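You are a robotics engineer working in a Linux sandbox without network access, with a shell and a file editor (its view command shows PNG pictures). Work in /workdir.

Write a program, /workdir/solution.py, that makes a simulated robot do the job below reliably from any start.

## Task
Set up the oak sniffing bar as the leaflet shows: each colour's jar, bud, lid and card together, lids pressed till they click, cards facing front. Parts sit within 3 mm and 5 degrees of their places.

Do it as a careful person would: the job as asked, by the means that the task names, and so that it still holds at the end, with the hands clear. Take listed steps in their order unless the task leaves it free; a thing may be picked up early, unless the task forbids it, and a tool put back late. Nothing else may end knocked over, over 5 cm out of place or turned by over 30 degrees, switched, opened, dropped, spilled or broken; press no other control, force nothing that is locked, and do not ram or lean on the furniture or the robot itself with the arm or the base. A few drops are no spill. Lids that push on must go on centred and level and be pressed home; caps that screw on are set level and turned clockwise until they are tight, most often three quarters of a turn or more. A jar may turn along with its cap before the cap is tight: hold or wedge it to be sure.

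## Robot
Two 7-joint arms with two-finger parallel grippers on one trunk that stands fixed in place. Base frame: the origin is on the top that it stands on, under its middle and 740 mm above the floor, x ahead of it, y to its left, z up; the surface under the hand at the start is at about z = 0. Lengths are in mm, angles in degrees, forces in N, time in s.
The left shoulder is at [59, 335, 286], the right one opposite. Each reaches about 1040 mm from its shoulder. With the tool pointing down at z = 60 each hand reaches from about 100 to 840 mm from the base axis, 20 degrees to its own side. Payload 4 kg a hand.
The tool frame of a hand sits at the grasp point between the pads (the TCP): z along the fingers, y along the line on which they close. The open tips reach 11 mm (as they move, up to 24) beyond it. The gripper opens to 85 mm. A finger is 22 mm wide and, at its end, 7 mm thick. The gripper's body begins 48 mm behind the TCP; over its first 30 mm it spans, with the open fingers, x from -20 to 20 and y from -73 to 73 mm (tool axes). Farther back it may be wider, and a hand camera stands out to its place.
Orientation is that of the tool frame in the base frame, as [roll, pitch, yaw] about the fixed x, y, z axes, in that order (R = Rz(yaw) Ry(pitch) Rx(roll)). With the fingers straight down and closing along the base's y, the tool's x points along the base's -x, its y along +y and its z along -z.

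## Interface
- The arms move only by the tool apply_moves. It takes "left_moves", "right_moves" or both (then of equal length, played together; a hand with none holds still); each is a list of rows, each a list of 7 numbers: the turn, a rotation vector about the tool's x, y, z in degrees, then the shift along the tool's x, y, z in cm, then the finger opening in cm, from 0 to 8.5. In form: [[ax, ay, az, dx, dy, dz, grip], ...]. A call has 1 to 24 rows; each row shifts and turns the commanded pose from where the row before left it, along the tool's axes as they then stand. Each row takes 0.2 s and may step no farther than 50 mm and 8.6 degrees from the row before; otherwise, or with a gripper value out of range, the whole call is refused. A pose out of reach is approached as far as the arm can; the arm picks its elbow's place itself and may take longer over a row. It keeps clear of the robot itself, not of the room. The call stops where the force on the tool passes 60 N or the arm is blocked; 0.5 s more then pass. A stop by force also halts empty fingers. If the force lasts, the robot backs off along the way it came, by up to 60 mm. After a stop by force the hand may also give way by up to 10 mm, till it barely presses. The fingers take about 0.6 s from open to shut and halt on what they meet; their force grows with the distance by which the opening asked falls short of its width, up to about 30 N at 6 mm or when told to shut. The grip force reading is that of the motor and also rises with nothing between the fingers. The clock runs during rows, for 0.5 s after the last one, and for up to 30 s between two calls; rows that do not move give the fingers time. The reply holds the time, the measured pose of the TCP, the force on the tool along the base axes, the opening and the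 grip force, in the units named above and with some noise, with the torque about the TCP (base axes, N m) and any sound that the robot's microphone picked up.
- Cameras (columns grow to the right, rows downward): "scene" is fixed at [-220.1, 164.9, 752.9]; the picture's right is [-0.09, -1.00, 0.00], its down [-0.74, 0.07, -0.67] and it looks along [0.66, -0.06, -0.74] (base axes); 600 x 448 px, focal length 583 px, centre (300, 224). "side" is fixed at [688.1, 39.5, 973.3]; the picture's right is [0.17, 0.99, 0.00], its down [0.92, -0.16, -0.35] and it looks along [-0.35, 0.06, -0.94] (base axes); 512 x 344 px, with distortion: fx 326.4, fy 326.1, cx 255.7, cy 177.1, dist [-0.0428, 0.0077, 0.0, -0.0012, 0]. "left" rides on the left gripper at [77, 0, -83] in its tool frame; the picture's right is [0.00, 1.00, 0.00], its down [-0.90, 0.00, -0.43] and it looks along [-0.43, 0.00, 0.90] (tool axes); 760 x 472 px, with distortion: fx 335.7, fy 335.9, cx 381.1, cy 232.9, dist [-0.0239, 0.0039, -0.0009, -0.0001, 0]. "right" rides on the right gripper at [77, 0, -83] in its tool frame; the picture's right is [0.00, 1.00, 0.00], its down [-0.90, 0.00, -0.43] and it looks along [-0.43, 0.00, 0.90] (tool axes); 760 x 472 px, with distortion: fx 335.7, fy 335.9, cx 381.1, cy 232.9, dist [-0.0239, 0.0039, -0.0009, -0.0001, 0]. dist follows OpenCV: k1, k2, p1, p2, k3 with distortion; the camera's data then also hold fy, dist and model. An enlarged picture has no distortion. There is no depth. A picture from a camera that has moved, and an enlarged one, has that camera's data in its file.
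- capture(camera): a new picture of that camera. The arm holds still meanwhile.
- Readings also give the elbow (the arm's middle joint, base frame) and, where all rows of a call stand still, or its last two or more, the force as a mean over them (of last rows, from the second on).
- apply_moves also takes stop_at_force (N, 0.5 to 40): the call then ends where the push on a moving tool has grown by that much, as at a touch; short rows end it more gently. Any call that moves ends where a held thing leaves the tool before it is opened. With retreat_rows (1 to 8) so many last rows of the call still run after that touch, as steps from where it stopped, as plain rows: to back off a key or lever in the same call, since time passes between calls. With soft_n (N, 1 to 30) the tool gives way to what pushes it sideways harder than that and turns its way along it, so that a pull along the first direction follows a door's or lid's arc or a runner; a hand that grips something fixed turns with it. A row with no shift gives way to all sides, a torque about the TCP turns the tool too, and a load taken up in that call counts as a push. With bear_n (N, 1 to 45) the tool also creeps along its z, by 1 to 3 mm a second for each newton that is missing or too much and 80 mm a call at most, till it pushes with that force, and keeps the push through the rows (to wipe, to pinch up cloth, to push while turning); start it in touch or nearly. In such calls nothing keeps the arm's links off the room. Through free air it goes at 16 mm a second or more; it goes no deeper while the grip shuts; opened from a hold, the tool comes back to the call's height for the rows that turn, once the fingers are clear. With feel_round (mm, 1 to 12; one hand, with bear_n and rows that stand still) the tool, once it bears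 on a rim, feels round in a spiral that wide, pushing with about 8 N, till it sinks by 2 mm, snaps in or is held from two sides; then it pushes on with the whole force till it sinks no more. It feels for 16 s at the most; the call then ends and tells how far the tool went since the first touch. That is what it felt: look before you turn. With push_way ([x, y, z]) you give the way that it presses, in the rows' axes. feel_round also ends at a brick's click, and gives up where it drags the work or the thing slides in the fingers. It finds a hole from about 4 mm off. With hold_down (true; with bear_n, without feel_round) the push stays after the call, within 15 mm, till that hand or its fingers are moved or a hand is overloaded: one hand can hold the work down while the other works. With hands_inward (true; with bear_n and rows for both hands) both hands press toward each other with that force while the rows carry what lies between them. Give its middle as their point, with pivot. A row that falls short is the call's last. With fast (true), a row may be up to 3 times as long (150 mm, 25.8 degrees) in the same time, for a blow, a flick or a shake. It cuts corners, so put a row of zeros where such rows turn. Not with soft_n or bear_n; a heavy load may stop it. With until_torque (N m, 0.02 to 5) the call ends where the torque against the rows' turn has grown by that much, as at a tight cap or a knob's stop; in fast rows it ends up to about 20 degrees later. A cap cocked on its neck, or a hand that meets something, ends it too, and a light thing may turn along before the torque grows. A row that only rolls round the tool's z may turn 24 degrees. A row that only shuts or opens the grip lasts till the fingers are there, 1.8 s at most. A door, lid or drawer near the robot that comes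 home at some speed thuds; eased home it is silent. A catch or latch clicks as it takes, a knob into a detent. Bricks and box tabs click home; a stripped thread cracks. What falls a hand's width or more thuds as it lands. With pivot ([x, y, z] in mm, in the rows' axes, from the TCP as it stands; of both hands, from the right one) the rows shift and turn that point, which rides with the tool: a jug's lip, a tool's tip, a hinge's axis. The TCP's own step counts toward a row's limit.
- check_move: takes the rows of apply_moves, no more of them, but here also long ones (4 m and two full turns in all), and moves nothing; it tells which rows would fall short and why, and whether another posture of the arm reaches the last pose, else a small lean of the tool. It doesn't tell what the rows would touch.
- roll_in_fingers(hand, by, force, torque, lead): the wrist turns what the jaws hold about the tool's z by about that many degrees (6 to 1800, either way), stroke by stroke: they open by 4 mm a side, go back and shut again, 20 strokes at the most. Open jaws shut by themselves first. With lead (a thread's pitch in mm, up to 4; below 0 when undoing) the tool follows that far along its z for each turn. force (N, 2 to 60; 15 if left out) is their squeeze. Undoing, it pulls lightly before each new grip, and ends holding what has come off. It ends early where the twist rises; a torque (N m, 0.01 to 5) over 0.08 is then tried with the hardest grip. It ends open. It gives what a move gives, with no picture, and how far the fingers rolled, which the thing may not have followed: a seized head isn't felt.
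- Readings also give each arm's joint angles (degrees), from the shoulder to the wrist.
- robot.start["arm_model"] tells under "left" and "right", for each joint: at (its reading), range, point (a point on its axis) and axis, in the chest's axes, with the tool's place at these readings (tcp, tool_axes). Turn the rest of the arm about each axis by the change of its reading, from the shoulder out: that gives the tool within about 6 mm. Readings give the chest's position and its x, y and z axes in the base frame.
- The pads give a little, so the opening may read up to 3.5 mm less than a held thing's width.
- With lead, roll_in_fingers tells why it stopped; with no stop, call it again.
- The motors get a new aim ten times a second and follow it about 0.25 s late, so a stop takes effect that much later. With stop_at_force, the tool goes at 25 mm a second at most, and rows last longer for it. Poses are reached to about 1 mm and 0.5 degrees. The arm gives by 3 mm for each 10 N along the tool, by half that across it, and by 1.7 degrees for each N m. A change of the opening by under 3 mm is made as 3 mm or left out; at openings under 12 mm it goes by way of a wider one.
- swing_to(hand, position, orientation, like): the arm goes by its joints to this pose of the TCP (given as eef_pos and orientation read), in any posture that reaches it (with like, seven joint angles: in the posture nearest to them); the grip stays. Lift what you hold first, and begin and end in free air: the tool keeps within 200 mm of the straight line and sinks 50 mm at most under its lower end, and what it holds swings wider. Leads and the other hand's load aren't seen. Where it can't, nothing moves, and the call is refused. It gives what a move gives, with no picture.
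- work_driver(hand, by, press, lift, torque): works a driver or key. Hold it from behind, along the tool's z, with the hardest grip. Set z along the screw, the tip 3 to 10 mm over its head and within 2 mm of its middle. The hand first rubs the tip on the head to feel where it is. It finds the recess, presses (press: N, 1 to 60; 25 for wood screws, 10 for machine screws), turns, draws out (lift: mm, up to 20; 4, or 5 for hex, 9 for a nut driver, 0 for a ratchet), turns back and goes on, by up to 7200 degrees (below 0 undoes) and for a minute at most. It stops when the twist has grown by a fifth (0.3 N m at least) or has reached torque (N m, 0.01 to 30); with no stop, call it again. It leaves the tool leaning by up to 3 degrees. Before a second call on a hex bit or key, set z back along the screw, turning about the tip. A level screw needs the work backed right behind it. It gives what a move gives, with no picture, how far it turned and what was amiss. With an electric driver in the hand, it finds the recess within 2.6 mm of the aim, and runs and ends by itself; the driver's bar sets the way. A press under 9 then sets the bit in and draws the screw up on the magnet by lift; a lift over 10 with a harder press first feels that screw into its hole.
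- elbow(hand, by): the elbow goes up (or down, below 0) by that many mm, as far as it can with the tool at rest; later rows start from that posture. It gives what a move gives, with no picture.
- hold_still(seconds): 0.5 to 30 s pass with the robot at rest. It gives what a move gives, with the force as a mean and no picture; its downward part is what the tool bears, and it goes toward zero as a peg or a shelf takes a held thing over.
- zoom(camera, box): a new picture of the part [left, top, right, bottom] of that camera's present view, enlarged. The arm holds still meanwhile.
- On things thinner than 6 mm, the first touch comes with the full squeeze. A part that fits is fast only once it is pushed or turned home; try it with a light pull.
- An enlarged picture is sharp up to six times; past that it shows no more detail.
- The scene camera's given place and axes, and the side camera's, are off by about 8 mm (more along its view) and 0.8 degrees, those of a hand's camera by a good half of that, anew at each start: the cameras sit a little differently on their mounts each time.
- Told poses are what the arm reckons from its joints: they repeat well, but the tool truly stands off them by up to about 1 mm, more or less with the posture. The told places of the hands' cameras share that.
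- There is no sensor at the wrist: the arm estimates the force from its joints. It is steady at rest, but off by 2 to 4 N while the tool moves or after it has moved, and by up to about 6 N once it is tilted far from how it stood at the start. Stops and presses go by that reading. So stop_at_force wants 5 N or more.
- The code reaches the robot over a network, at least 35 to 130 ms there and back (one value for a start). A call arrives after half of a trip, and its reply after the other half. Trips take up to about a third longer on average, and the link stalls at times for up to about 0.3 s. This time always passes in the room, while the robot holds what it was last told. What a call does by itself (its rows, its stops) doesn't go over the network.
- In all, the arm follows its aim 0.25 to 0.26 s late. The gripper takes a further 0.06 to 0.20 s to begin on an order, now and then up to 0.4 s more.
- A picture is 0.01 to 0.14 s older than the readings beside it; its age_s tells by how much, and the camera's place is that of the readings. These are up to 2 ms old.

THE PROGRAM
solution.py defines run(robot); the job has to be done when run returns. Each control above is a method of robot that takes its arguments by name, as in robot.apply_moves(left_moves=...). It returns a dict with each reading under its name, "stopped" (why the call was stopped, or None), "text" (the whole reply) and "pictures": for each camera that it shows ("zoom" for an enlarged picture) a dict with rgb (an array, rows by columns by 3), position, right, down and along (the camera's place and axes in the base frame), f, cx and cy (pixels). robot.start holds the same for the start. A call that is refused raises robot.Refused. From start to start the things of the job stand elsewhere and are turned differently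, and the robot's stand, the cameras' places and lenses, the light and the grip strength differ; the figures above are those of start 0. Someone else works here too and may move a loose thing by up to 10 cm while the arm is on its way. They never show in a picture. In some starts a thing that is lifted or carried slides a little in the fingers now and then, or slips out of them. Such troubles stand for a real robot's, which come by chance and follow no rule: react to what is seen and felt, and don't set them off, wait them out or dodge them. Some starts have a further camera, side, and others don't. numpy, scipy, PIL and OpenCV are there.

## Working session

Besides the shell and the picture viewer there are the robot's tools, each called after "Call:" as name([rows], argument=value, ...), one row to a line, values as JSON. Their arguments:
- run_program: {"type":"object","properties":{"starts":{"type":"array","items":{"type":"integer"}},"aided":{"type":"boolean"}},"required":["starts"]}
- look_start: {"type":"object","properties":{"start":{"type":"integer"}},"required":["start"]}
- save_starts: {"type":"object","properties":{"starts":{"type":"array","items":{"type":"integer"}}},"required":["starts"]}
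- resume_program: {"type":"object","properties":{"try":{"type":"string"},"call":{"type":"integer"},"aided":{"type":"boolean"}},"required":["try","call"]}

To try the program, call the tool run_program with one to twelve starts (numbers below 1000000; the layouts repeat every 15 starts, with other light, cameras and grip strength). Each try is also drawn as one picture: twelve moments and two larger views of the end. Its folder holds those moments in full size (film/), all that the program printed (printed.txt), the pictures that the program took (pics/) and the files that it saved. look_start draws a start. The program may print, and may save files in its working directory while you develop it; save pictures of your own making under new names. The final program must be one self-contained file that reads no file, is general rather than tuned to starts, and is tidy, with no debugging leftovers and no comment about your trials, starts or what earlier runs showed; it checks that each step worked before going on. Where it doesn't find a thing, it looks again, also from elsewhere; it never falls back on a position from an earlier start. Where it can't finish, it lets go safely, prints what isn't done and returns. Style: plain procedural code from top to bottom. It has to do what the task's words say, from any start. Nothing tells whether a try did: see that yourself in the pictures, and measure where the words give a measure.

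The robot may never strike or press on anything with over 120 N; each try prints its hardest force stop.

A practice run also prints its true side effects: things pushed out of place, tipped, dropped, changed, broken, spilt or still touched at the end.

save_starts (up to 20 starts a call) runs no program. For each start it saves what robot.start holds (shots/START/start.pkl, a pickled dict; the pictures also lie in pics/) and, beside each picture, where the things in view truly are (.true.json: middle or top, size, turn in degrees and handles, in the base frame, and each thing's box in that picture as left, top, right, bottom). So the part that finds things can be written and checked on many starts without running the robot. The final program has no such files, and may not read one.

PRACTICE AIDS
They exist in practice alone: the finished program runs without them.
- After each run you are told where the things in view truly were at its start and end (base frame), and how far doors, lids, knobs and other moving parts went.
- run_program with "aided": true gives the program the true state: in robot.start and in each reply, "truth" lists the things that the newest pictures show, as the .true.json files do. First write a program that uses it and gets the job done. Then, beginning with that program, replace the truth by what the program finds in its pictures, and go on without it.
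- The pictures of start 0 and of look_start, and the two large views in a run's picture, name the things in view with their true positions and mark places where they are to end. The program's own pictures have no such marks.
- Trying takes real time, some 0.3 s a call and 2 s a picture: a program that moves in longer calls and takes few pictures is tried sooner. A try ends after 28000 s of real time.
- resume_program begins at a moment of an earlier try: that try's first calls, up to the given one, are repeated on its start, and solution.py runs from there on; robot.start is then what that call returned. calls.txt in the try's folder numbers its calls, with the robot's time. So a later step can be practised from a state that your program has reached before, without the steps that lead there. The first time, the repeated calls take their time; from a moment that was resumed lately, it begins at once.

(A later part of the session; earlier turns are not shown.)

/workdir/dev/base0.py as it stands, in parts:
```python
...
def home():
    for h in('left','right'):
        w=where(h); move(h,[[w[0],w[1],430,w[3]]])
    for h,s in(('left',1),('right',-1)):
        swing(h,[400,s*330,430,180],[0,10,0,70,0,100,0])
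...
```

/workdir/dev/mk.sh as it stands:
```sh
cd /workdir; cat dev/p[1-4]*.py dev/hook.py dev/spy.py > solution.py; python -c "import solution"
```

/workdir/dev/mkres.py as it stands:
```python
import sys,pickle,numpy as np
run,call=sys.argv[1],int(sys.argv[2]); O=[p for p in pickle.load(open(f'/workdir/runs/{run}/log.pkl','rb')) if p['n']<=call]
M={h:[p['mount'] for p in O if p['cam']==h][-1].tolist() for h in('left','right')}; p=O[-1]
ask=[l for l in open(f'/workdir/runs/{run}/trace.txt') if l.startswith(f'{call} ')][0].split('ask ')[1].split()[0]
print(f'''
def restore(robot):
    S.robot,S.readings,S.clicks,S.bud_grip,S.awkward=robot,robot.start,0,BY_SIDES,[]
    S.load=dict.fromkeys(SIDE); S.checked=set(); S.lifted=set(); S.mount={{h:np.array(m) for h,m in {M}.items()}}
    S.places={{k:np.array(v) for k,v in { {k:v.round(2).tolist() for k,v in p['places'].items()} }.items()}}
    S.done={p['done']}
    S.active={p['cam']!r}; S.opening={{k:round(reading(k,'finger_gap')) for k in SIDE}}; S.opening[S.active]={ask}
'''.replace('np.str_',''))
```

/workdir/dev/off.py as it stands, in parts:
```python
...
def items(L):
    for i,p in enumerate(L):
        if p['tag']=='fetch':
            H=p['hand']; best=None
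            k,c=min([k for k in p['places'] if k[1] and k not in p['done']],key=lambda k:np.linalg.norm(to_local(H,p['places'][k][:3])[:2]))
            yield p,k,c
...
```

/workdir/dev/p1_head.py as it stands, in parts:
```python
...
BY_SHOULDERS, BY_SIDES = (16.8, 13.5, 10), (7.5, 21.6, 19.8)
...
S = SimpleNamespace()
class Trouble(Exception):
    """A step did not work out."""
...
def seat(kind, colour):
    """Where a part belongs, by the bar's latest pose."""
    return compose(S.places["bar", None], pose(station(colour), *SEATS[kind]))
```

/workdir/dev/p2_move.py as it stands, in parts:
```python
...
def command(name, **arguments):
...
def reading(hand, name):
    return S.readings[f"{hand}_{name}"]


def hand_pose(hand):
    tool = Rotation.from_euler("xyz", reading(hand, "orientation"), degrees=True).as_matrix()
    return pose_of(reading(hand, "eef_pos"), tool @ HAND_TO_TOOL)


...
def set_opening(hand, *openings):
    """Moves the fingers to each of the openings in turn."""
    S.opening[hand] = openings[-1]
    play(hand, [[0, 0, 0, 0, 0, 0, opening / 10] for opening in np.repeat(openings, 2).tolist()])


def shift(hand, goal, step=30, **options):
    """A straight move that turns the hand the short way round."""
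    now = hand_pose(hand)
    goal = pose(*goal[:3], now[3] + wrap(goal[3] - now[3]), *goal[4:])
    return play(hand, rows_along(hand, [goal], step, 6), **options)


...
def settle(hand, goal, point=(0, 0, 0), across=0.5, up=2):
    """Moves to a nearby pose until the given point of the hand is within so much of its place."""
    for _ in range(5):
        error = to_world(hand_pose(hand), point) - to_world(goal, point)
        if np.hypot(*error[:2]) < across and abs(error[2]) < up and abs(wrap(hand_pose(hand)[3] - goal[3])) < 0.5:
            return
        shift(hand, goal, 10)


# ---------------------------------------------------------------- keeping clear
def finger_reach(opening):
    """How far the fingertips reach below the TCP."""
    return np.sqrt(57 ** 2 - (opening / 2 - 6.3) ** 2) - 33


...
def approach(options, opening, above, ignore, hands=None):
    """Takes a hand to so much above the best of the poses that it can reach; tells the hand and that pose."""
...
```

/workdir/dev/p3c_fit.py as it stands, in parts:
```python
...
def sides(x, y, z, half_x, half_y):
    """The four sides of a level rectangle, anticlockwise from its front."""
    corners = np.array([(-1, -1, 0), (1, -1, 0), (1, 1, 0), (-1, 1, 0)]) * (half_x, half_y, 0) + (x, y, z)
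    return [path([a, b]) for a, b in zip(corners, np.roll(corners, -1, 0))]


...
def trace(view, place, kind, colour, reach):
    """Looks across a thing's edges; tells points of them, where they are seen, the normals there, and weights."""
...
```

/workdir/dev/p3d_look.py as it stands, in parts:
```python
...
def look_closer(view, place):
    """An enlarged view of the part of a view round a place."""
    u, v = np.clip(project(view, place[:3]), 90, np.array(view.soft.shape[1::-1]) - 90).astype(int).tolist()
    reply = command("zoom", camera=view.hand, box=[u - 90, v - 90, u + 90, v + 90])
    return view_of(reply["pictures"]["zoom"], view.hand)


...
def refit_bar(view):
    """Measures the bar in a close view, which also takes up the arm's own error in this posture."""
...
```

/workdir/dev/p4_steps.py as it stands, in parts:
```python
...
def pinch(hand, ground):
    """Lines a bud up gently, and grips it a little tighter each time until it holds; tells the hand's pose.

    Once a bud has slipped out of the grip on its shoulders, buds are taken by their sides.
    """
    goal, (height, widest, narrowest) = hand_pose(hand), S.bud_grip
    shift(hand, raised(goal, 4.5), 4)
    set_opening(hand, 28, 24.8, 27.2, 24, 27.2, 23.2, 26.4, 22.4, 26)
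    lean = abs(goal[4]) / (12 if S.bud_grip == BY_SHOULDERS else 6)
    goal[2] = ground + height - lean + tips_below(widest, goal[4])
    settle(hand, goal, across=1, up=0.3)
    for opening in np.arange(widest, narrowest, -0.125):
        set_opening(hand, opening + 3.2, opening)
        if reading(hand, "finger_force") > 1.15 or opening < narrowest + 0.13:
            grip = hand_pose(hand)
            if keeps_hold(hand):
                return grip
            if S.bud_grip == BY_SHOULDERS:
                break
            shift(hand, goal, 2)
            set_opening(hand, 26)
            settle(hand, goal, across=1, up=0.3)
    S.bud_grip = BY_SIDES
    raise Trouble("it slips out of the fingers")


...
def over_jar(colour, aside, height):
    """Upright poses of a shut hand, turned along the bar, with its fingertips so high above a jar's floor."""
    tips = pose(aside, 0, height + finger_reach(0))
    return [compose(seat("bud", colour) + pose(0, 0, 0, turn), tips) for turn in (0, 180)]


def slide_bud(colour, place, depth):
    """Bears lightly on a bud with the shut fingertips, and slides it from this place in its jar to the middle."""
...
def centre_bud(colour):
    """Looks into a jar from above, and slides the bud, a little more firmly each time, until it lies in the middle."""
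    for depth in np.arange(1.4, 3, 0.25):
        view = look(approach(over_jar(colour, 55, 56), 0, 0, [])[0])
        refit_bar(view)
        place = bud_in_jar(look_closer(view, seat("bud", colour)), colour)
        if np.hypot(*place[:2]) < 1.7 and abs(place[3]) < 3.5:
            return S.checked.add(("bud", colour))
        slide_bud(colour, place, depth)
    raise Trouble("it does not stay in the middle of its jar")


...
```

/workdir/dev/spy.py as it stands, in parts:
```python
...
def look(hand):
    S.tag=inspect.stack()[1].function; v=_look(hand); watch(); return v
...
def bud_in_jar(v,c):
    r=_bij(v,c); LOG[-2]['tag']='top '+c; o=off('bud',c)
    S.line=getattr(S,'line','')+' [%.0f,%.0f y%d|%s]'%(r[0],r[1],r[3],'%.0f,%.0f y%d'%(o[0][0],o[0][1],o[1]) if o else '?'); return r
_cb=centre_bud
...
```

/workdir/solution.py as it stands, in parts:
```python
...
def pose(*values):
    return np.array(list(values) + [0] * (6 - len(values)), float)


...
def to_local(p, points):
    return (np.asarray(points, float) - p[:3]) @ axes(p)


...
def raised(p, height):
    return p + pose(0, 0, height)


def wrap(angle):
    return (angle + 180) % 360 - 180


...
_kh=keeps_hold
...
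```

```bash
cd /workdir; grep -h "^C " runs/075_*/printed.txt | head -30; grep "slide_bud\|centre_bud" runs/075_start18/trace.txt | grep -v "in reach" | cut -c1-140 | head -44
```

```text
C g  [-4,8 y26|-4,7 y27] [2,-2 y-2|1,-2 y2] [1,-0 y1|-1,-1 y4] t61
C o  [-4,-5 y-14|-3,-5 y-6] [0,1 y5|1,1 y7] [-0,-1 y-2|1,-1 y2] t0
C p  [0,4 y2|-0,6 y1] [-2,-1 y-1|-2,-0 y-1] [1,-0 y0|1,1 y1] t0
C g  [5,-3 y-3|3,-4 y-4] [-0,-1 y-3|-1,-1 y0] t60
C o  [1,-4 y-3|-0,-4 y0] [0,-1 y1|-0,-1 y3] t0
C p  [0,4 y1|-1,4 y0] [-2,-0 y-1|-2,0 y0] t0
C g  [1,-0 y-1|0,0 y0] t0
C o  [-2,-2 y-1|-2,-2 y-3] [2,-0 y0|1,-0 y-3] t120
C p  [0,-4 y-6|0,-5 y-3] [-2,-1 y3|-2,-1 y3] [0,-1 y0|-0,-1 y0] t0
C g  [2,6 y8|2,5 y7] [-0,-1 y-3|-0,-2 y0] t0
C o  [-2,4 y0|-2,4 y2] [-0,-1 y0|-0,-1 y2] t0
C p  [2,5 y-17|1,6 y-20] [-1,-1 y-3|-0,-1 y-3] t0
C g  [0,0 y-4|-0,-1 y0] [-2,-1 y2|-2,-2 y4] [-0,-0 y1|-1,-1 y3] t0
C o  [3,2 y-3|1,1 y-1] [-1,-0 y-2|-2,-0 y2] t0
C p  [6,0 y-2|5,2 y-1] [-0,-1 y0|-0,-0 y1] t0
C g  [1,-1 y1|1,-2 y1] t0
C o  [-1,-2 y3|-2,-2 y5] [0,-0 y-1|-1,-1 y2] t0
C p  [-2,-2 y2|-2,-2 y3] [0,-1 y-1|-2,-1 y1] t0
C g  [-1,-1 y-2|-1,-1 y-1] t0
C o  [-0,-0 y-2|0,-1 y0] t0
C p  [-1,-0 y1|-1,1 y0] t0
C g  [-0,1 y-1|-1,0 y0] t0
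C o  [1,1 y-5|2,1 y-1] [-2,-0 y0|1,-1 y4] t0
C p  [-1,-1 y-3|0,-1 y0] t0
379 follow<approach<centre_bud<centre_bud r [275.6 -19.6 114.5 -63.6   0.2  -0.3] gap 0.0/25.4 ask 0.0 F[1.9, 0.1, -0.5] q[8, 56, -81, 113, 
380 look<centre_bud<centre_bud<attempt r [275.6 -19.6 114.5 -63.6   0.2  -0.3] gap 0.0/25.4 ask 0.0 F[1.9, 0.1, -0.5] q[8, 56, -81, 113, 60,
381 centre_bud<centre_bud<attempt<run r [275.6 -19.6 114.5 -63.6   0.2  -0.3] gap 0.0/25.4 ask 0.0 F[1.9, 0.1, -0.5] q[8, 56, -81, 113, 60, 
383 follow<approach<slide_bud<centre_bud r [251.1  28.9 121.7 -63.1   0.    0.4] gap 0.0/25.8 ask 0.0 F[2.2, 0.0, 0.1] q[17, 56, -79, 108, 6
384 shift<settle<slide_bud<centre_bud r [255.3  34.6  95.7 -63.7   0.2  -0. ] gap 0.0/25.9 ask 0.0 F[0.3, 0.1, -2.0] q[18, 58, -76, 108, 62,
385 shift<lower<lower<slide_bud r [255.5  34.   80.6 -63.7   0.1  -0. ] gap 0.0/25.7 ask 0.0 F[-0.2, 0.3, -0.3] q[19, 60, -75, 109, 64, 68, 
386 shift<slide_bud<centre_bud<centre_bud r [255.7  34.5  77.  -63.7   0.1  -0. ] gap 0.0/23.8 ask 0.0 F[1.5, -0.6, 2.5] q[19, 60, -75, 109,
387 shift<slide_bud<centre_bud<centre_bud r [250.2  27.8  75.8 -89.3   0.4   0.2] gap 0.0/25.9 ask 0.0 F[2.9, 1.5, 2.2] q[20, 56, -71, 111, 
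388 shift<lift<slide_bud<centre_bud r [250.   27.2 100.2 -89.3   0.3   0.2] gap 0.0/25.2 ask 0.0 F[1.1, 1.4, -1.5] q[19, 54, -73, 110, 59, 6
390 follow<approach<centre_bud<centre_bud r [275.5 -20.  114.5 -63.8   0.   -0.1] gap 0.0/25.3 ask 0.0 F[-0.3, 2.4, -0.4] q[8, 56, -82, 113,
391 look<centre_bud<centre_bud<attempt r [275.5 -20.  114.5 -63.8   0.   -0.1] gap 0.0/25.3 ask 0.0 F[-0.3, 2.4, -0.4] q[8, 56, -82, 113, 61
392 centre_bud<centre_bud<attempt<run r [275.5 -20.  114.5 -63.8   0.   -0.1] gap 0.0/25.3 ask 0.0 F[-0.3, 2.4, -0.4] q[8, 56, -82, 113, 61,
394 follow<approach<slide_bud<centre_bud r [251.8  29.5 121.  -63.3   0.1  -0.1] gap 0.0/26.0 ask 0.0 F[0.9, 0.1, -0.7] q[17, 56, -79, 108, 
395 shift<settle<slide_bud<centre_bud r [251.1  26.9  95.5 -63.3   0.2   0.2] gap 0.0/25.5 ask 0.0 F[0.7, 1.3, 0.4] q[18, 58, -78, 110, 63, 
396 shift<lower<lower<slide_bud r [250.9  26.8  80.1 -63.3   0.2   0.2] gap 0.0/25.6 ask 0.0 F[0.6, 0.1, 0.2] q[18, 60, -76, 111, 65, 67, -4
397 shift<slide_bud<centre_bud<centre_bud r [251.2  26.8  76.9 -63.8   0.2   0.3] gap 0.0/23.7 ask 0.0 F[-0.2, 0.3, 1.5] q[18, 60, -75, 111,
398 shift<slide_bud<centre_bud<centre_bud r [251.9  28.7  75.5 -61.3  -0.1  -0.1] gap 0.0/24.0 ask 0.0 F[0.6, -1.2, 1.3] q[19, 60, -75, 110,
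399 shift<lift<slide_bud<centre_bud r [251.5  29.1 100.8 -61.3  -0.1  -0. ] gap 0.0/24.9 ask 0.0 F[-0.4, 0.8, -0.9] q[18, 58, -78, 109, 62, 
401 follow<approach<centre_bud<centre_bud r [276.3 -20.4 113.8 -63.5   0.1   0.1] gap 0.0/25.2 ask 0.0 F[-0.5, 0.1, -1.3] q[8, 56, -81, 114,
402 look<centre_bud<centre_bud<attempt r [276.3 -20.4 113.8 -63.5   0.1   0.1] gap 0.0/25.2 ask 0.0 F[-0.5, 0.1, -1.3] q[8, 56, -81, 114, 61
403 centre_bud<centre_bud<attempt<run r [276.3 -20.4 113.8 -63.5   0.1   0.1] gap 0.0/25.2 ask 0.0 F[-0.5, 0.1, -1.3] q[8, 56, -81, 114, 61,
405 follow<approach<centre_bud<centre_bud r [ 318.2 -105.6  114.5  -63.5    0.1    0.1] gap 0.0/25.5 ask 0.0 F[0.6, 2.1, -0.2] q[-8, 56, -85
406 look<centre_bud<centre_bud<attempt r [ 318.2 -105.6  114.5  -63.5    0.1    0.1] gap 0.0/25.5 ask 0.0 F[0.6, 2.1, -0.2] q[-8, 56, -85, 1
407 centre_bud<centre_bud<attempt<run r [ 318.2 -105.6  114.5  -63.5    0.1    0.1] gap 0.0/25.5 ask 0.0 F[0.6, 2.1, -0.2] q[-8, 56, -85, 12
409 follow<approach<slide_bud<centre_bud r [294.9 -56.4 121.  -63.5   0.1   0.1] gap 0.0/25.8 ask 0.0 F[0.8, -0.2, 0.7] q[1, 55, -84, 116, 6
410 shift<settle<slide_bud<centre_bud r [289.1 -55.6  95.6 -63.5   0.1   0.1] gap 0.0/25.5 ask 0.0 F[0.3, 0.6, 0.4] q[2, 57, -80, 119, 63, 6
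411 shift<lower<lower<slide_bud r [289.  -55.7  80.7 -63.5  -0.1  -0.3] gap 0.0/25.4 ask 0.0 F[0.6, 0.4, 1.1] q[3, 59, -79, 119, 65, 67, 1] 
412 shift<slide_bud<centre_bud<centre_bud r [288.9 -55.6  76.9 -63.5   0.1   0.1] gap 0.0/23.2 ask 0.0 F[0.6, 0.6, 1.8] q[3, 59, -78, 120, 6
413 shift<slide_bud<centre_bud<centre_bud r [295.7 -56.9  75.9 -49.8   0.2  -0. ] gap 0.0/24.1 ask 0.0 F[-0.3, 1.4, -1.1] q[2, 61, -80, 119,
414 shift<lift<slide_bud<centre_bud r [295.7 -56.3 101.3 -49.8   0.1   0.1] gap 0.0/25.6 ask 0.0 F[0.7, 1.0, 0.4] q[1, 59, -83, 117, 64, 70,
416 follow<approach<centre_bud<centre_bud r [ 319.2 -106.1  114.6  -63.     0.1   -0.1] gap 0.0/25.6 ask 0.0 F[0.0, 0.6, -1.5] q[-8, 56, -85
417 look<centre_bud<centre_bud<attempt r [ 319.2 -106.1  114.6  -63.     0.1   -0.1] gap 0.0/25.6 ask 0.0 F[0.0, 0.6, -1.5] q[-8, 56, -85, 1
418 centre_bud<centre_bud<attempt<run r [ 319.2 -106.1  114.6  -63.     0.1   -0.1] gap 0.0/25.6 ask 0.0 F[0.0, 0.6, -1.5] q[-8, 56, -85, 12
420 follow<approach<slide_bud<centre_bud r [294.9 -57.  120.6 -63.5   0.1  -0.1] gap 0.0/26.0 ask 0.0 F[-0.4, 1.8, -1.1] q[1, 55, -83, 116, 
421 shift<settle<slide_bud<centre_bud r [295.2 -56.7  96.  -63.5  -0.4   0.1] gap 0.0/25.3 ask 0.0 F[0.6, 1.1, -0.5] q[2, 57, -80, 118, 63, 
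422 shift<lower<lower<slide_bud r [295.1 -56.3  80.3 -63.5  -0.4   0.1] gap 0.0/25.4 ask 0.0 F[1.6, 1.6, -1.3] q[3, 58, -78, 119, 66, 66, 2]
423 shift<slide_bud<centre_bud<centre_bud r [295.4 -56.8  76.6 -63.5   0.   -0.1] gap 0.0/23.7 ask 0.0 F[0.7, 0.7, 2.2] q[3, 59, -78, 119, 6
424 shift<slide_bud<centre_bud<centre_bud r [294.3 -57.1  75.6 -68.8   0.2   0.3] gap 0.0/24.3 ask 0.0 F[2.5, 0.7, 1.2] q[3, 58, -77, 119, 6
425 shift<lift<slide_bud<centre_bud r [294.3 -57.2 100.7 -68.8   0.2   0.3] gap 0.0/25.6 ask 0.0 F[0.7, 0.8, -3.0] q[2, 56, -80, 118, 62, 67
427 follow<approach<centre_bud<centre_bud r [ 318.6 -106.2  113.8  -63.3    0.1   -0. ] gap 0.0/25.7 ask 0.0 F[0.2, 1.2, -0.3] q[-8, 56, -85
428 look<centre_bud<centre_bud<attempt r [ 318.6 -106.2  113.8  -63.3    0.1   -0. ] gap 0.0/25.7 ask 0.0 F[0.2, 1.2, -0.3] q[-8, 56, -85, 1
429 centre_bud<centre_bud<attempt<run r [ 318.6 -106.2  113.8  -63.3    0.1   -0. ] gap 0.0/25.7 ask 0.0 F[0.2, 1.2, -0.3] q[-8, 56, -85, 12
431 follow<approach<centre_bud<centre_bud r [ 362.  -192.   114.2  -63.8    0.1   -0.1] gap 0.0/25.4 ask 0.0 F[-0.2, 0.9, -1.2] q[-25, 58, -
432 look<centre_bud<centre_bud<attempt r [ 362.  -192.   114.2  -63.8    0.1   -0.1] gap 0.0/25.4 ask 0.0 F[-0.2, 0.9, -1.2] q[-25, 58, -88,
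```

```bash
cd /workdir; cat > dev/pinches.py <<'E'
import sys,re
for run in sys.argv[1:]:
    cur=[]
    for l in open(f'/workdir/runs/{run}/trace.txt'):
        m=re.search(r'gap ([\d.]+)/([\d.]+) ask ([\d.]+)',l); n=l.split()[0]; fn=l.split()[1]
        P=[float(x) for x in re.search(r'\[([^\]]*)\]',l).group(1).split()]
        if fn.startswith('set_opening<pinch') and float(m[3])<15: cur.append((float(m[3]),float(m[2]),P,'!' if 'passed' in l or 'left the' in l else ''))
        elif 'hold_still' in fn or 'keeps_hold' in fn.split('<')[0]:
            if cur:
                print(run[9:],'p%d'%cur[0][2][4],'a%.1f'%cur[-1][0],''.join(('%x'%min(15,round(c[1]*5)))+c[3] for c in cur),'-> f',m[2],' z',''.join('%x'%max(0,min(15,round((c[2][2]-cur[0][2][2])*10))) for c in cur)); cur=[]
E
python3 dev/pinches.py $(ls -d runs/0[5678]*/trace.txt | sed 's#runs/##; s#/trace.txt##') | tail -60; grep -n "pinch" runs/072_start15/trace.txt | head -3 | cut -c1-150; sed -n '222,252p' runs/084_start68/calls.txt | cut -c1-200
```

```text
18 p0 a11.0 000000012022101021448 -> f 0.1  z 000000000044434499477
24 p0 a11.0 000000000022000211227 -> f 0.0  z 000000000000000452387
27 p0 a10.4 000000000002000020102220!09 -> f 0.8  z 00000000000000000100344110
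27 p20 a10.1 1001000001000000030001000000 -> f 0.1  z 0001000000000000000000000000
49 p0 a10.2 000000100000114210003420456 -> f 0.1  z 00000000000000344666a987bb8
50 p0 a11.2 0000010000000004026 -> f 1.4  z 0000000766555444555
50 p0 a12.5 000000006 -> f 1.0  z 000000000
50 p0 a12.0 0000001002218 -> f 1.2  z 0000000000000
51 p0 a11.6 000000000046164a -> f 1.5  z 0000000000000000
51 p-9 a12.1 000000004408 -> f 0.8  z 000000000000
51 p0 a11.8 00000000000000a -> f 1.2  z 000000322100000
53 p0 a12.2 00000310007 -> f 1.3  z 00000000000
53 p0 a11.9 00000100000007 -> f 1.2  z 00000000000000
53 p0 a11.8 000100100020006 -> f 1.0  z 000000000011000
55 p0 a10.9 000000000000200000535c -> f 2.1  z 0000006655544444554433
55 p-9 a12.5 00000524a -> f 1.1  z 000000000
55 p-10 a12.5 000000008 -> f 1.1  z 000000000
197:197 shift<pinch<pinch<fetch l [126.7  26.5  33.2 146.  -10.1   0.1] gap 30.8/0.0 ask 31.0 F[0.2, 0.7, 0.6] q[66, 35, -6, 124, -5, 28, -33]   
198:198 set_opening<pinch<pinch<fetch l [126.6  27.4  33.  146.1  -9.7  -0.2] gap 26.0/0.0 ask 26.0 F[-0.2, 0.3, 1.4] q[67, 34, -6, 124, -4, 28, -33] 
199:199 shift<settle<pinch<pinch l [126.6  26.6  46.4 146.  -10.1   0.1] gap 26.0/0.2 ask 26.0 F[0.1, -1.7, -1.2] q[66, 33, -6, 123, -5, 31, -33]   
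222 334.4 s apply_moves
223 335.2 s apply_moves
224 336.8 s apply_moves
225 338.1 s apply_moves
226 339.5 s apply_moves
227 340.9 s apply_moves
228 342.3 s apply_moves
229 343.6 s apply_moves
230 345.0 s apply_moves
231 346.4 s apply_moves
232 347.8 s apply_moves
233 349.6 s apply_moves
234 351.0 s apply_moves
235 352.4 s apply_moves
236 353.8 s apply_moves
237 355.1 s apply_moves
238 356.5 s apply_moves
239 357.9 s apply_moves
240 359.3 s apply_moves
241 360.7 s apply_moves
242 362.7 s apply_moves
243 364.1 s apply_moves
244 365.4 s apply_moves
245 366.8 s apply_moves
246 368.2 s apply_moves
247 369.6 s apply_moves
248 370.9 s apply_moves
249 372.3 s apply_moves
250 373.7 s apply_moves
251 374.7 s apply_moves
252 378.3 s hold_still
```

```bash
cd /workdir; python3 - <<'E'
p='dev/p4_steps.py'; s=open(p).read()
old=s[s.index('    for opening in np.arange(widest, narrowest, -0.125):'):s.index('            grip = hand_pose(hand)\n            if keeps_hold')]
new='''    for opening in np.arange(widest, narrowest, -0.125):
        set_opening(hand, opening + 3.2, opening)
        touches += reading(hand, "finger_force") > 0.3 and S.bud_grip == BY_SHOULDERS
        if reading(hand, "finger_force") > 1.15 or touches > 4 or opening < narrowest + 0.13:
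'''
s=s.replace(old,new)
s=s.replace('''    Once a bud has slipped out of the grip on its shoulders, buds are taken by their sides.
    """
    goal, (height, widest, narrowest) = hand_pose(hand), S.bud_grip
''','''    On its sloping shoulders the squeeze is hardly felt, so there it ends a few steps after the first touch.
    Once a bud has slipped out of that grip, buds are taken by their sides.
    """
    goal, (height, widest, narrowest), touches = hand_pose(hand), S.bud_grip, 0
''')
old=s[s.index('    for depth in np.arange(1.4, 3, 0.25):'):s.index('    raise Trouble("it does not stay in the middle of its jar")')]
new='''    for effort in np.linspace(0, 1, 10):
        view = look(approach(over_jar(colour, 55, 56), 0, 0, [])[0])
        refit_bar(view)
        place = bud_in_jar(look_closer(view, seat("bud", colour)), colour)
        if np.hypot(*place[:2]) < 1.3 + 0.7 * effort and abs(place[3]) < 2.2 + effort:
            return S.checked.add(("bud", colour))
        slide_bud(colour, place, 1.4 + 1.5 * effort)
'''
s=s.replace(old,new)
open(p,'w').write(s)
p='dev/spy.py'; s=open(p).read()
s=s.replace("' [%.0f,%.0f y%d|%s]'%(r[0],r[1],r[3],'%.0f,%.0f y%d'%(o[0][0],o[0][1],o[1]) if o else '?')","' [%.1f y%d|%s]'%(np.hypot(*r[:2]),r[3],'%.1f y%d'%(np.hypot(*o[0][:2]),round(o[1])) if o else '?')")
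open(p,'w').write(s)
E
sh dev/mk.sh; sed -n '/^def pinch/,/^def fetch/p' dev/p4_steps.py
```

```text
def pinch(hand, ground):
    """Lines a bud up gently, and grips it a little tighter each time until it holds; tells the hand's pose.

    On its sloping shoulders the squeeze is hardly felt, so there it ends a few steps after the first touch.
    Once a bud has slipped out of that grip, buds are taken by their sides.
    """
    goal, (height, widest, narrowest), touches = hand_pose(hand), S.bud_grip, 0
    shift(hand, raised(goal, 4.5), 4)
    set_opening(hand, 28, 24.8, 27.2, 24, 27.2, 23.2, 26.4, 22.4, 26)
    lean = abs(goal[4]) / (12 if S.bud_grip == BY_SHOULDERS else 6)
    goal[2] = ground + height - lean + tips_below(widest, goal[4])
    settle(hand, goal, across=1, up=0.3)
    for opening in np.arange(widest, narrowest, -0.125):
        set_opening(hand, opening + 3.2, opening)
        touches += reading(hand, "finger_force") > 0.3 and S.bud_grip == BY_SHOULDERS
        if reading(hand, "finger_force") > 1.15 or touches > 4 or opening < narrowest + 0.13:
            grip = hand_pose(hand)
            if keeps_hold(hand):
                return grip
            if S.bud_grip == BY_SHOULDERS:
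                break
            shift(hand, goal, 2)
            set_opening(hand, 26)
            settle(hand, goal, across=1, up=0.3)
    S.bud_grip = BY_SIDES
    raise Trouble("it slips out of the fingers")


def fetch(kind, colour):
```

Call:
run_program(starts=[68,63,66,62], aided=true)

```text
start 68: the program ran to its end; ended at 966 s after 708 calls; force stops 1, the hardest at 64 N; side effects: none; picture: runs/095_start68/film.png
truly, at the start (base frame, mm): oak jar bar middle [292.0, -77.0, 14.0], turned -37.0 degrees; green sniffing jar middle [2.0, 148.0, 26.0], turned -65.0 degrees; green bud middle [388.0, -388.0, 14.0], turned 32.0 degrees; green name card middle [525.0, -196.0, 63.0], turned -51.0 degrees; orange sniffing jar middle [144.0, 124.0, 26.0], turned -32.0 degrees; orange bud middle [324.0, -317.0, 14.0], turned 46.0 degrees; orange name card middle [554.0, -172.0, 63.0], turned -51.0 degrees; purple sniffing jar middle [37.0, -88.0, 26.0], turned -38.0 degrees; purple bud middle [356.0, -353.0, 14.0], turned 60.0 degrees; purple name card middle [495.0, -219.0, 63.0], turned -51.0 degrees; green lens lid middle [234.0, 192.0, 8.0], turned -53.0 degrees; orange lens lid middle [64.0, 91.0, 8.0], turned -52.0 degrees; purple lens lid middle [75.0, 203.0, 8.0], turned -27.0 degrees; leaflet middle [520.0, 172.0, 133.0], turned -51.0 degrees; sample tray middle [356.0, -353.0, 4.0], turned -48.0 degrees; card holder middle [524.0, -196.0, 13.0], turned -51.0 degrees
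truly, at the end (base frame, mm): oak jar bar middle [292.0, -77.0, 14.0], turned -37.0 degrees; green sniffing jar middle [210.0, -26.0, 41.0], turned -146.0 degrees; green bud middle [210.0, -25.0, 45.0], turned 144.0 degrees; green name card middle [241.0, 15.0, 73.0], turned -37.0 degrees; orange sniffing jar middle [287.0, -83.0, 41.0], turned -99.0 degrees; orange bud middle [288.0, -83.0, 45.0], turned 145.0 degrees; orange name card middle [319.0, -43.0, 73.0], turned -37.0 degrees; purple sniffing jar middle [364.0, -141.0, 41.0], turned 71.0 degrees; purple bud middle [364.0, -140.0, 45.0], turned 144.0 degrees; purple name card middle [395.0, -101.0, 73.0], turned -37.0 degrees; green lens lid middle [210.0, -26.0, 69.0], turned 163.0 degrees; orange lens lid middle [287.0, -83.0, 69.0], turned -38.0 degrees; purple lens lid middle [364.0, -141.0, 69.0], turned -34.0 degrees
  blocked 162 jar 22.7
Trouble with the purple bud: it slips out of the fingers
   at 307
C g  [0.8 y1|0.8 y1] t0
C o  [2.8 y-1|2.3 y1] [0.7 y0|1.0 y2] t0
C p  [4.5 y-2|4.2 y-1] [0.7 y1|0.9 y1] t0
  MOVED 462 orange lens lid by 87 z8 t0
  !! stopped 545 stopped in row 1 (right hand): the force on the tool passed its limit 
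Trouble with the green card: it has slipped out of the fingers
   at 545
ooo3 pp2 gg2 o4 p2 
708 965.6

start 63: the program ran to its end; ended at 976 s after 724 calls; force stops 0; side effects: none; picture: runs/095_start63/film.png
truly, at the start (base frame, mm): oak jar bar middle [302.0, -53.0, 14.0], turned -64.0 degrees; green sniffing jar middle [-6.0, 116.0, 26.0], turned -29.0 degrees; green bud middle [336.0, -415.0, 14.0], turned 14.0 degrees; green name card middle [528.0, -175.0, 63.0], turned -9.0 degrees; orange sniffing jar middle [136.0, 130.0, 26.0], turned -39.0 degrees; orange bud middle [297.0, -327.0, 14.0], turned 28.0 degrees; orange name card middle [534.0, -138.0, 63.0], turned -9.0 degrees; purple sniffing jar middle [93.0, -53.0, 26.0], turned -45.0 degrees; purple bud middle [316.0, -371.0, 14.0], turned 42.0 degrees; purple name card middle [522.0, -213.0, 63.0], turned -9.0 degrees; green lens lid middle [297.0, 169.0, 8.0], turned -51.0 degrees; orange lens lid middle [53.0, 188.0, 8.0], turned -53.0 degrees; purple lens lid middle [150.0, 260.0, 8.0], turned -56.0 degrees; leaflet middle [509.0, 195.0, 133.0], turned -49.0 degrees; card holder middle [528.0, -177.0, 13.0], turned -9.0 degrees; sample tray middle [316.0, -371.0, 4.0], turned -66.0 degrees
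truly, at the end (base frame, mm): oak jar bar middle [302.0, -53.0, 14.0], turned -64.0 degrees; green sniffing jar middle [252.0, 30.0, 41.0], turned -77.0 degrees; green bud middle [252.0, 31.0, 45.0], turned 115.0 degrees; green name card middle [299.0, 52.0, 73.0], turned -63.0 degrees; orange sniffing jar middle [295.0, -56.0, 41.0], turned -161.0 degrees; orange bud middle [294.0, -59.0, 45.0], turned 116.0 degrees; orange name card middle [341.0, -35.0, 73.0], turned -64.0 degrees; purple sniffing jar middle [338.0, -142.0, 41.0], turned 30.0 degrees; purple bud middle [338.0, -142.0, 45.0], turned 115.0 degrees; purple name card middle [384.0, -119.0, 73.0], turned -64.0 degrees; green lens lid middle [252.0, 30.0, 69.0], turned -97.0 degrees; orange lens lid middle [295.0, -56.0, 69.0], turned -91.0 degrees; purple lens lid middle [338.0, -142.0, 69.0], turned 91.0 degrees
Trouble with the green bud: it slips out of the fingers
   at 209
  !! stopped 294 stopped in row 4 (right hand): the held thing left the tool; the comma
C g  [9.2 y-13|8.6 y-9] [5.4 y5|4.4 y3] [1.1 y-2|1.9 y-1] t60
C o  [4.0 y-16|2.4 y-16] [1.2 y-1|1.5 y-1] t60
C p  [2.0 y-2|2.1 y-3] [0.4 y-1|1.1 y-1] t0
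  MOVED 454 orange lens lid by 71 z8 t0
Trouble with the orange lid: it is not where it was
   at 454
g3 oo4 pppp3 g4 oooo2 p3 g4 
724 976.4

start 66: the program ran to its end; ended at 1081 s after 850 calls; force stops 0; side effects: none; picture: runs/095_start66/film.png
truly, at the start (base frame, mm): oak jar bar middle [342.0, -66.0, 14.0], turned -50.0 degrees; green sniffing jar middle [16.0, 133.0, 26.0], turned -60.0 degrees; green bud middle [423.0, -354.0, 14.0], turned 38.0 degrees; green name card middle [567.0, -270.0, 63.0], turned -58.0 degrees; orange sniffing jar middle [141.0, 97.0, 26.0], turned -78.0 degrees; orange bud middle [352.0, -290.0, 14.0], turned 52.0 degrees; orange name card middle [599.0, -249.0, 63.0], turned -58.0 degrees; purple sniffing jar middle [77.0, -125.0, 26.0], turned -6.0 degrees; purple bud middle [387.0, -322.0, 14.0], turned 66.0 degrees; purple name card middle [535.0, -290.0, 63.0], turned -58.0 degrees; green lens lid middle [303.0, 240.0, 8.0], turned -63.0 degrees; orange lens lid middle [213.0, 181.0, 8.0], turned -69.0 degrees; purple lens lid middle [182.0, 319.0, 8.0], turned -29.0 degrees; leaflet middle [550.0, 85.0, 133.0], turned -36.0 degrees; sample tray middle [387.0, -322.0, 4.0], turned -42.0 degrees; card holder middle [566.0, -270.0, 13.0], turned -58.0 degrees
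truly, at the end (base frame, mm): oak jar bar middle [342.0, -66.0, 14.0], turned -50.0 degrees; green sniffing jar middle [274.0, 3.0, 41.0], turned -62.0 degrees; green bud middle [272.0, 3.0, 45.0], turned 130.0 degrees; green name card middle [314.0, 35.0, 73.0], turned -50.0 degrees; orange sniffing jar middle [336.0, -71.0, 41.0], turned 113.0 degrees; orange bud middle [335.0, -71.0, 45.0], turned 133.0 degrees; orange name card middle [375.0, -38.0, 73.0], turned -50.0 degrees; purple sniffing jar middle [398.0, -144.0, 41.0], turned -102.0 degrees; purple bud middle [397.0, -145.0, 45.0], turned 130.0 degrees; purple name card middle [437.0, -112.0, 73.0], turned -50.0 degrees; green lens lid middle [274.0, 3.0, 69.0], turned -24.0 degrees; orange lens lid middle [336.0, -71.0, 69.0], turned -119.0 degrees; purple lens lid middle [398.0, -144.0, 69.0], turned -21.0 degrees
Trouble with the green bud: it slips out of the fingers
   at 184
Trouble with the green bud: it slips out of the fingers
   at 239
  MOVED 300 sample tray by 4 z4 t0
  !! stopped 349 stopped in row 6 (right hand): the held thing left the tool; the comma
C g  [5.3 y3|4.6 y3] [1.1 y0|1.2 y0] t0
C o  [3.9 y7|4.1 y9] [1.5 y0|2.1 y3] [1.2 y1|1.2 y3] t120
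C p  [0.9 y-4|0.8 y-4] [0.9 y-1|1.6 y0] t0
Trouble with the purple card: it has slipped out of the fingers
   at 705
gggggg4 o2 pppp3 g4 o2 
850 1081.0

start 62: the program ran to its end; ended at 785 s after 610 calls; force stops 0; side effects: none; picture: runs/095_start62/film.png
truly, at the start (base frame, mm): oak jar bar middle [354.0, -40.0, 14.0], turned -24.0 degrees; green sniffing jar middle [17.0, 147.0, 26.0], turned -73.0 degrees; green bud middle [490.0, -410.0, 14.0], turned -3.0 degrees; green name card middle [572.0, -171.0, 63.0], turned -51.0 degrees; orange sniffing jar middle [135.0, 88.0, 26.0], turned -44.0 degrees; orange bud middle [477.0, -315.0, 14.0], turned 11.0 degrees; orange name card middle [601.0, -147.0, 63.0], turned -51.0 degrees; purple sniffing jar middle [86.0, -65.0, 26.0], turned -77.0 degrees; purple bud middle [483.0, -362.0, 14.0], turned 25.0 degrees; purple name card middle [542.0, -195.0, 63.0], turned -51.0 degrees; green lens lid middle [215.0, 190.0, 8.0], turned -72.0 degrees; orange lens lid middle [93.0, 190.0, 8.0], turned -38.0 degrees; purple lens lid middle [294.0, 261.0, 8.0], turned -67.0 degrees; leaflet middle [554.0, 116.0, 133.0], turned -44.0 degrees; card holder middle [571.0, -172.0, 13.0], turned -51.0 degrees; sample tray middle [483.0, -362.0, 4.0], turned -83.0 degrees
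truly, at the end (base frame, mm): oak jar bar middle [354.0, -40.0, 14.0], turned -24.0 degrees; green sniffing jar middle [264.0, -8.0, 41.0], turned 157.0 degrees; green bud middle [264.0, -8.0, 45.0], turned 156.0 degrees; green name card middle [284.0, 39.0, 73.0], turned -24.0 degrees; orange sniffing jar middle [351.0, -47.0, 41.0], turned -69.0 degrees; orange bud middle [352.0, -47.0, 45.0], turned 156.0 degrees; orange name card middle [372.0, 0.0, 73.0], turned -24.0 degrees; purple sniffing jar middle [439.0, -87.0, 41.0], turned 20.0 degrees; purple bud middle [440.0, -87.0, 45.0], turned 155.0 degrees; purple name card middle [460.0, -40.0, 73.0], turned -24.0 degrees; green lens lid middle [264.0, -8.0, 69.0], turned -82.0 degrees; orange lens lid middle [351.0, -47.0, 69.0], turned -47.0 degrees; purple lens lid middle [439.0, -87.0, 69.0], turned -135.0 degrees
C g  [1.6 y-4|1.3 y-5] [1.7 y-1|0.7 y-1] [0.6 y1|0.3 y0] t0
C o  [0.4 y-1|1.3 y0] t0
C p  [2.3 y3|2.2 y2] [0.9 y0|0.8 y-1] t0
ggggg3 oo4 p2 g3 o3 
610 784.7
```

```bash
cd /workdir; sed -n '530,556p' runs/095_start68/trace.txt | cut -c1-215 | grep -v "in reach"; python3 dev/pinches.py 095_start68 095_start63 095_start66 095_start62; grep -h "^bud" runs/095_start6[36]/said.txt
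```

```text
530 shift<settle<reach_for<fetch r [ 523.7 -196.8  159.6  -51.4   -0.2    0.1] gap 22.0/0.0 ask 22.0 F[1.1, 1.0, 2.8] q[-17, 45, -59, 90, 42, 68, 77]   
531 shift<settle<reach_for<fetch r [ 525.  -197.6  160.3  -51.4    0.3    0. ] gap 22.0/0.1 ask 22.0 F[0.4, 1.4, 1.6] q[-17, 46, -59, 90, 41, 68, 78]   
532 shift<settle<reach_for<fetch r [ 524.3 -197.2  160.1  -51.4   -0.4   -0.3] gap 22.0/0.0 ask 22.0 F[-0.3, -0.1, 1.4] q[-17, 46, -59, 90, 42, 68, 77]   
533 look<reach_for<fetch<fetch r [ 524.3 -197.2  160.1  -51.4   -0.4   -0.3] gap 22.0/0.0 ask 22.0 F[-0.3, -0.1, 1.4] q[-17, 46, -59, 90, 42, 68, 77]   
534 shift<settle<reach_for<fetch r [ 524.3 -196.3  159.3  -51.4    0.3    0.1] gap 22.0/0.0 ask 22.0 F[-0.5, 0.3, 1.3] q[-17, 46, -59, 90, 41, 68, 77]   
535 shift<lower<lower<fetch r [ 523.6 -196.   116.3  -51.4    0.3   -0. ] gap 22.0/0.1 ask 22.0 F[-0.2, 1.1, 3.1] q[-16, 49, -56, 93, 45, 62, 75]   
536 set_opening<fetch<fetch<set_up r [ 523.5 -196.1  116.3  -51.4    0.3   -0. ] gap 2.8/37.7 ask 0.0 F[-0.6, 1.0, 3.2] q[-16, 49, -56, 93, 45, 62, 75]   
537 shift<lift<fetch<fetch r [ 523.8 -196.   156.6  -51.4    0.2    0.2] gap 2.8/37.4 ask 0.0 F[0.7, 0.1, 0.3] q[-17, 46, -59, 90, 41, 67, 78]   
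539 follow<approach<carry<put r [239.5  13.6 181.2 -37.    0.4  -0.2] gap 2.8/38.0 ask 0.0 F[-0.3, 0.1, 2.7] q[18, 34, -65, 106, 35, 61, 45]   
540 look<aim<insert<put r [239.5  13.6 181.2 -37.    0.4  -0.2] gap 2.8/38.0 ask 0.0 F[-0.3, 0.1, 2.7] q[18, 34, -65, 106, 35, 61, 45]   
541 shift<settle<aim<insert r [241.4  15.9 153.  -37.1  -0.1   0.6] gap 0.0/33.2 ask 0.0 F[2.1, -0.3, 17.0] q[21, 36, -61, 109, 39, 57, 42]   
542 shift<settle<aim<insert r [240.8  15.5 152.6 -37.1   0.    0.5] gap 0.0/32.3 ask 0.0 F[3.9, -0.6, 29.5] q[21, 36, -61, 109, 38, 57, 42]   
543 shift<settle<aim<insert r [240.9  15.3 152.4 -37.2   0.2   0.4] gap 0.0/32.9 ask 0.0 F[4.8, -1.9, 39.9] q[21, 36, -61, 109, 38, 57, 42]   
544 shift<settle<aim<insert r [241.5  15.9 152.3 -37.3   0.4   0.4] gap 0.0/32.7 ask 0.0 F[5.9, -3.0, 52.5] q[20, 36, -61, 109, 38, 57, 42]   
545 shift<settle<aim<insert r [241.3  16.4 152.9 -37.2   0.4   0.3] gap 0.0/32.6 ask 0.0 F[1.7, 0.3, 5.4] q[21, 36, -61, 109, 38, 57, 42] stopped in row 1 (right hand): the force on the tool passed   
546 set_opening<free_hand<free_hand<attempt r [241.2  16.3 152.8 -37.2   0.3   0.4] gap 18.0/0.1 ask 18.0 F[1.8, 0.5, 5.2] q[21, 36, -61, 109, 38, 57, 42]   
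547 shift<lift<free_hand<free_hand r [240.6  15.5 212.6 -37.3   0.3   0.4] gap 18.0/0.0 ask 18.0 F[0.5, -0.1, 0.4] q[17, 31, -66, 103, 32, 65, 48]   
549 follow<approach<look_down<find_fallen r [241.1  15.7 259.4   0.1   0.1  -0.1] gap 84.8/0.2 ask 85.0 F[1.0, 0.1, 0.8] q[12, 35, -80, 97, 36, 78, 80]   
550 look<look_down<find_fallen<set_up r [241.1  15.7 259.4   0.1   0.1  -0.1] gap 84.8/0.2 ask 85.0 F[1.0, 0.1, 0.8] q[12, 35, -80, 97, 36, 78, 80]   
552 follow<travel<look_round<find_fallen r [ 260.2 -162.7  422.7 -163.1    0.    -0. ] gap 84.8/0.0 ask 85.0 F[0.7, 0.7, 2.4] q[-35, -13, -54, 90, -11, 97, -3]   
553 follow<travel<look_round<find_fallen r [ 259.8 -170.4  429.8 -170.2    0.     0. ] gap 84.8/0.1 ask 85.0 F[-0.3, -0.3, -0.6] q[-37, -14, -53, 89, -12, 99, -7]   
554 look<look_round<find_fallen<set_up r [ 259.8 -170.4  429.8 -170.2    0.     0. ] gap 84.8/0.1 ask 85.0 F[-0.3, -0.3, -0.6] q[-37, -14, -53, 89, -12, 99, -7]   
556 follow<travel<look_round<find_fallen r [ 442.4 -169.3  429.6   -6.9    0.2    0.2] gap 84.8/0.2 ask 85.0 F[-0.9, 0.3, 2.6] q[-18, 29, -77, 65, 29, 104, 124]   
68 p0 a10.9 000000001000000022406e -> f 2.8  z 0100000654433222445760
68 p0 a11.2 0000002000000032006 -> f 1.0  z 0000000000000001110
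68 p0 a11.8 100010004202223 -> f 0.0  z 000000001230256
63 p0 a11.2 0000000001004112225 -> f 0.0  z 0000000000002120034
66 p0 a11.0 000000000202000013036 -> f 0.1  z 000000000112221265549
62 p-10 a11.5 00000000004300628 -> f 1.5  z 00000000000000000
62 p0 a12.2 00000020006 -> f 1.5  z 00000543332
62 p0 a12.1 000000020016 -> f 1.1  z 000000000100
bud g 2,8,0 y-9 t60 a21.4 f1.2 p0 f0.9 f0.6 
bud o -2,-1,0 y-16 t60 a20.5 f2.4 p-9 f2.4 f0.1 
bud p 1,2,0 y-3 t0 a21.5 f1.2 p0 f0.7 f1.2 
bud g 0,5,0 y3 t0 a20.0 f1.2 p0 f0.8 f1.2 
bud o 0,-4,0 y9 t120 a20.5 f2.9 p0 f2.9 f0.0 
bud p -0,1,0 y-4 t0 a20.6 f2.8 p0 f2.9 f2.9 
```

```bash
cd /workdir; python3 - <<'E'
p='dev/p2_move.py'; s=open(p).read()
s=s.replace('''within so much of its place."""
    for _ in range(5):''','''within so much of its place, or up to a touch."""
    for _ in range(5):''')
s=s.replace('''            return
        shift(hand, goal, 10)
''','''            return
        if "force" in str(shift(hand, goal, 10, stop_at_force=12)["stopped"]):
            return
''')
open(p,'w').write(s)
E
grep -h -o "stopped in row [0-9]* ([a-z]* hand): .*" runs/095_start6*/trace.txt | sed 's/.*hand): //' | cut -c1-28 | sort | uniq -c
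cat > dev/x13.py <<'E'

def _run(robot):
    restore(robot); h=S.active; out={}
    def T():
        for t in robot.capture(camera=h)['truth']:
            if t['name']=='green bud': return pose(*t['centre'],t['yaw']),t['tilt']
    H=hand_pose(h); t2,a2=T(); home=pose(430,-400,0,H[3])
    V=[(20,3.2,7.5),(25,40,7.5),(20,40,7.5)]
    for i in range(48):
        v=V[i%len(V)]; drop,step,height=v
        yaw=t2[3]+180*round(wrap(H[3]-t2[3])/180); g=4 if i==0 else 0
        G=pose(*t2[:2],g+4.5+finger_reach(31),yaw)
        set_opening(h,31); settle(h,raised(G,20),across=.6); settle(h,G,across=.6)
        set_opening(h,28,24.8,27.2,24,27.2,23.2,26.4,22.4,26)
        goal=pose(*G[:2],g+height+finger_reach(21.6),G[3]); settle(h,goal,across=1,up=.3); fs=[]
        for a in np.arange(21.6,19.8,-.125):
            set_opening(h,a+3.2,a); f=reading(h,'finger_force'); fs.append('%x'%min(15,round(f*5)))
            if f>1.15 or a<19.93:
                if _kh(h): break
                fs.append('|'); shift(h,goal,2); set_opening(h,26); settle(h,goal,across=1,up=.3)
        f1=reading(h,'finger_force'); shift(h,raised(hand_pose(h),30)); t1,a1=T()
        if t1[2]<t2[2]+15: out.setdefault(v,[]).append('MISS'); t2,a2=t1,a1; continue
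        A=pose(*home[:2],drop+height+finger_reach(21.6),home[3])
        shift(h,A); command('hold_still',seconds=10); settle(h,A,across=.7,up=.5); t1,a1=T(); f2=reading(h,'finger_force'); F=hand_pose(h); a0=a2
        set_opening(h,a+step); shift(h,raised(F,15)); t2,a2=T(); d=to_local(F,t2[:3])
        out.setdefault(v,[]).append('a%.1f f%.1f>%.1f t%d %s>%.0f,%.0f%s'%(a,f1,f2,abs(a1-a0),'' if t1[2]>20 else 'FELL',*d[:2],' R' if abs(a2-a0)>20 else ''))
    for k,v in out.items(): print(k,'; '.join(v))
E
sh dev/mk.sh; python3 dev/mkres.py 075_start18 168 >> solution.py; cat dev/x13.py >> solution.py; python3 -c "import solution"
```

```text
     55 the force on the tool change
      1 the force on the tool passed
     11 the held thing left the tool
```

Call:
resume_program(try="075_start18", call=168, aided=true)

```text
start 18: the program ran to its end; ended at 2557 s after 1474 calls; force stops 1, the hardest at 60 N; side effects: none; picture: runs/096_start18/film.png
truly, at the start (base frame, mm): oak jar bar middle [302.0, -53.0, 14.0], turned -64.0 degrees; green sniffing jar middle [-6.0, 116.0, 26.0], turned -29.0 degrees; green bud middle [336.0, -415.0, 14.0], turned 14.0 degrees; green name card middle [528.0, -175.0, 63.0], turned -9.0 degrees; orange sniffing jar middle [136.0, 130.0, 26.0], turned -39.0 degrees; orange bud middle [297.0, -327.0, 14.0], turned 28.0 degrees; orange name card middle [534.0, -138.0, 63.0], turned -9.0 degrees; purple sniffing jar middle [93.0, -53.0, 26.0], turned -45.0 degrees; purple bud middle [316.0, -371.0, 14.0], turned 42.0 degrees; purple name card middle [522.0, -213.0, 63.0], turned -9.0 degrees; green lens lid middle [297.0, 169.0, 8.0], turned -51.0 degrees; orange lens lid middle [53.0, 188.0, 8.0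], turned -53.0 degrees; purple lens lid middle [150.0, 260.0, 8.0], turned -56.0 degrees; card holder middle [528.0, -177.0, 13.0], turned -9.0 degrees; sample tray middle [316.0, -371.0, 4.0], turned -66.0 degrees; leaflet middle [509.0, 195.0, 133.0], turned -49.0 degrees
truly, at the end (base frame, mm): oak jar bar middle [302.0, -53.0, 14.0], turned -64.0 degrees; green sniffing jar middle [251.0, 29.0, 41.0], turned 12.0 degrees; green bud middle [439.0, -434.0, 9.0], turned 40.0 degrees; green name card middle [528.0, -175.0, 63.0], turned -9.0 degrees; orange sniffing jar middle [295.0, -57.0, 41.0], turned -117.0 degrees; orange bud middle [298.0, -306.0, 14.0], turned -5.0 degrees; orange name card middle [534.0, -138.0, 63.0], turned -9.0 degrees; purple sniffing jar middle [339.0, -143.0, 41.0], turned -108.0 degrees; purple bud middle [367.0, -354.0, 10.0], turned 30.0 degrees; purple name card middle [522.0, -213.0, 63.0], turned -9.0 degrees; green lens lid middle [297.0, 169.0, 8.0], turned -51.0 degrees; orange lens lid middle [53.0, 188.0, 8.0], turned -53.0 degrees; purple lens lid middle [150.0, 260.0, 8.0], turned -56.0 degrees; sample tray middle [318.0, -367.0, 4.0], turned -73.0 degrees; card holder middle [528.0, -177.0, 13.0], turned -9.0 degrees; stock carton middle [827.0, -544.0, 45.0], turned -48.0 degrees
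  !! stopped 1308 stopped in row 4 (right hand): the force on the tool passed its limit 
(20, 3.2, 7.5) a20.4 f2.8>2.5 t0 >8,37 R; a20.9 f0.5>0.8 t0 >-2,41 R; a20.6 f2.2>2.9 t0 >-2,2; a21.4 f1.2>0.6 t0 >1,13 R; a20.7 f2.6>2.6 t0 >-5,-19 R; a20.9 f2.5>1.9 t0 >-55,-5 R; MISS; a19.9 f1.0>0.8 t0 >-0,-10 R; a19.9 f0.6>0.4 t0 >-0,1; MISS; a20.2 f0.9>0.6 t121 >-10,-46 R; a19.9 f1.5>0.4 t0 >-0,-0; a19.9 f0.9>0.9 t0 >-52,6 R; MISS; MISS; MISS
(25, 40, 7.5) a20.9 f1.9>2.0 t0 >-1,2; a21.4 f0.8>0.3 t0 >-1,-2; a20.6 f2.3>2.3 t0 >1,-5; a20.6 f2.0>2.6 t1 >41,10 R; a20.7 f2.4>2.0 t1 >-0,19 R; a21.0 f1.4>1.1 t10 >41,22 R; a19.9 f0.8>1.0 t0 >0,-2; a20.1 f0.9>1.1 t18 >-6,-10 R; MISS; a19.9 f1.1>0.7 t0 >0,-0; a20.4 f2.0>1.9 t5 >0,-13 R; MISS; a19.9 f1.3>0.6 t0 >25,63 R; MISS; MISS; MISS
(20, 40, 7.5) a21.0 f0.8>1.1 t0 >3,1; a20.2 f1.3>1.5 t0 >2,4; a21.6 f0.9>1.1 t1 >-24,40 R; a20.6 f2.2>1.8 t1 >-24,-40 R; a21.6 f0.8>0.6 t0 >-2,-1; a20.5 f1.5>1.1 t7 >3,14 R; a19.9 f0.7>0.7 t0 >1,3; a20.4 f0.8>0.8 t47 >48,-5; a19.9 f0.6>0.3 t0 >-1,0; a19.9 f0.7>1.4 t0 >12,34; MISS; a19.9 f0.9>1.2 t0 >-3,1; a21.0 f1.0>0.5 t0 >-2,34 R; MISS; MISS; MISS

1357 2556.4
```

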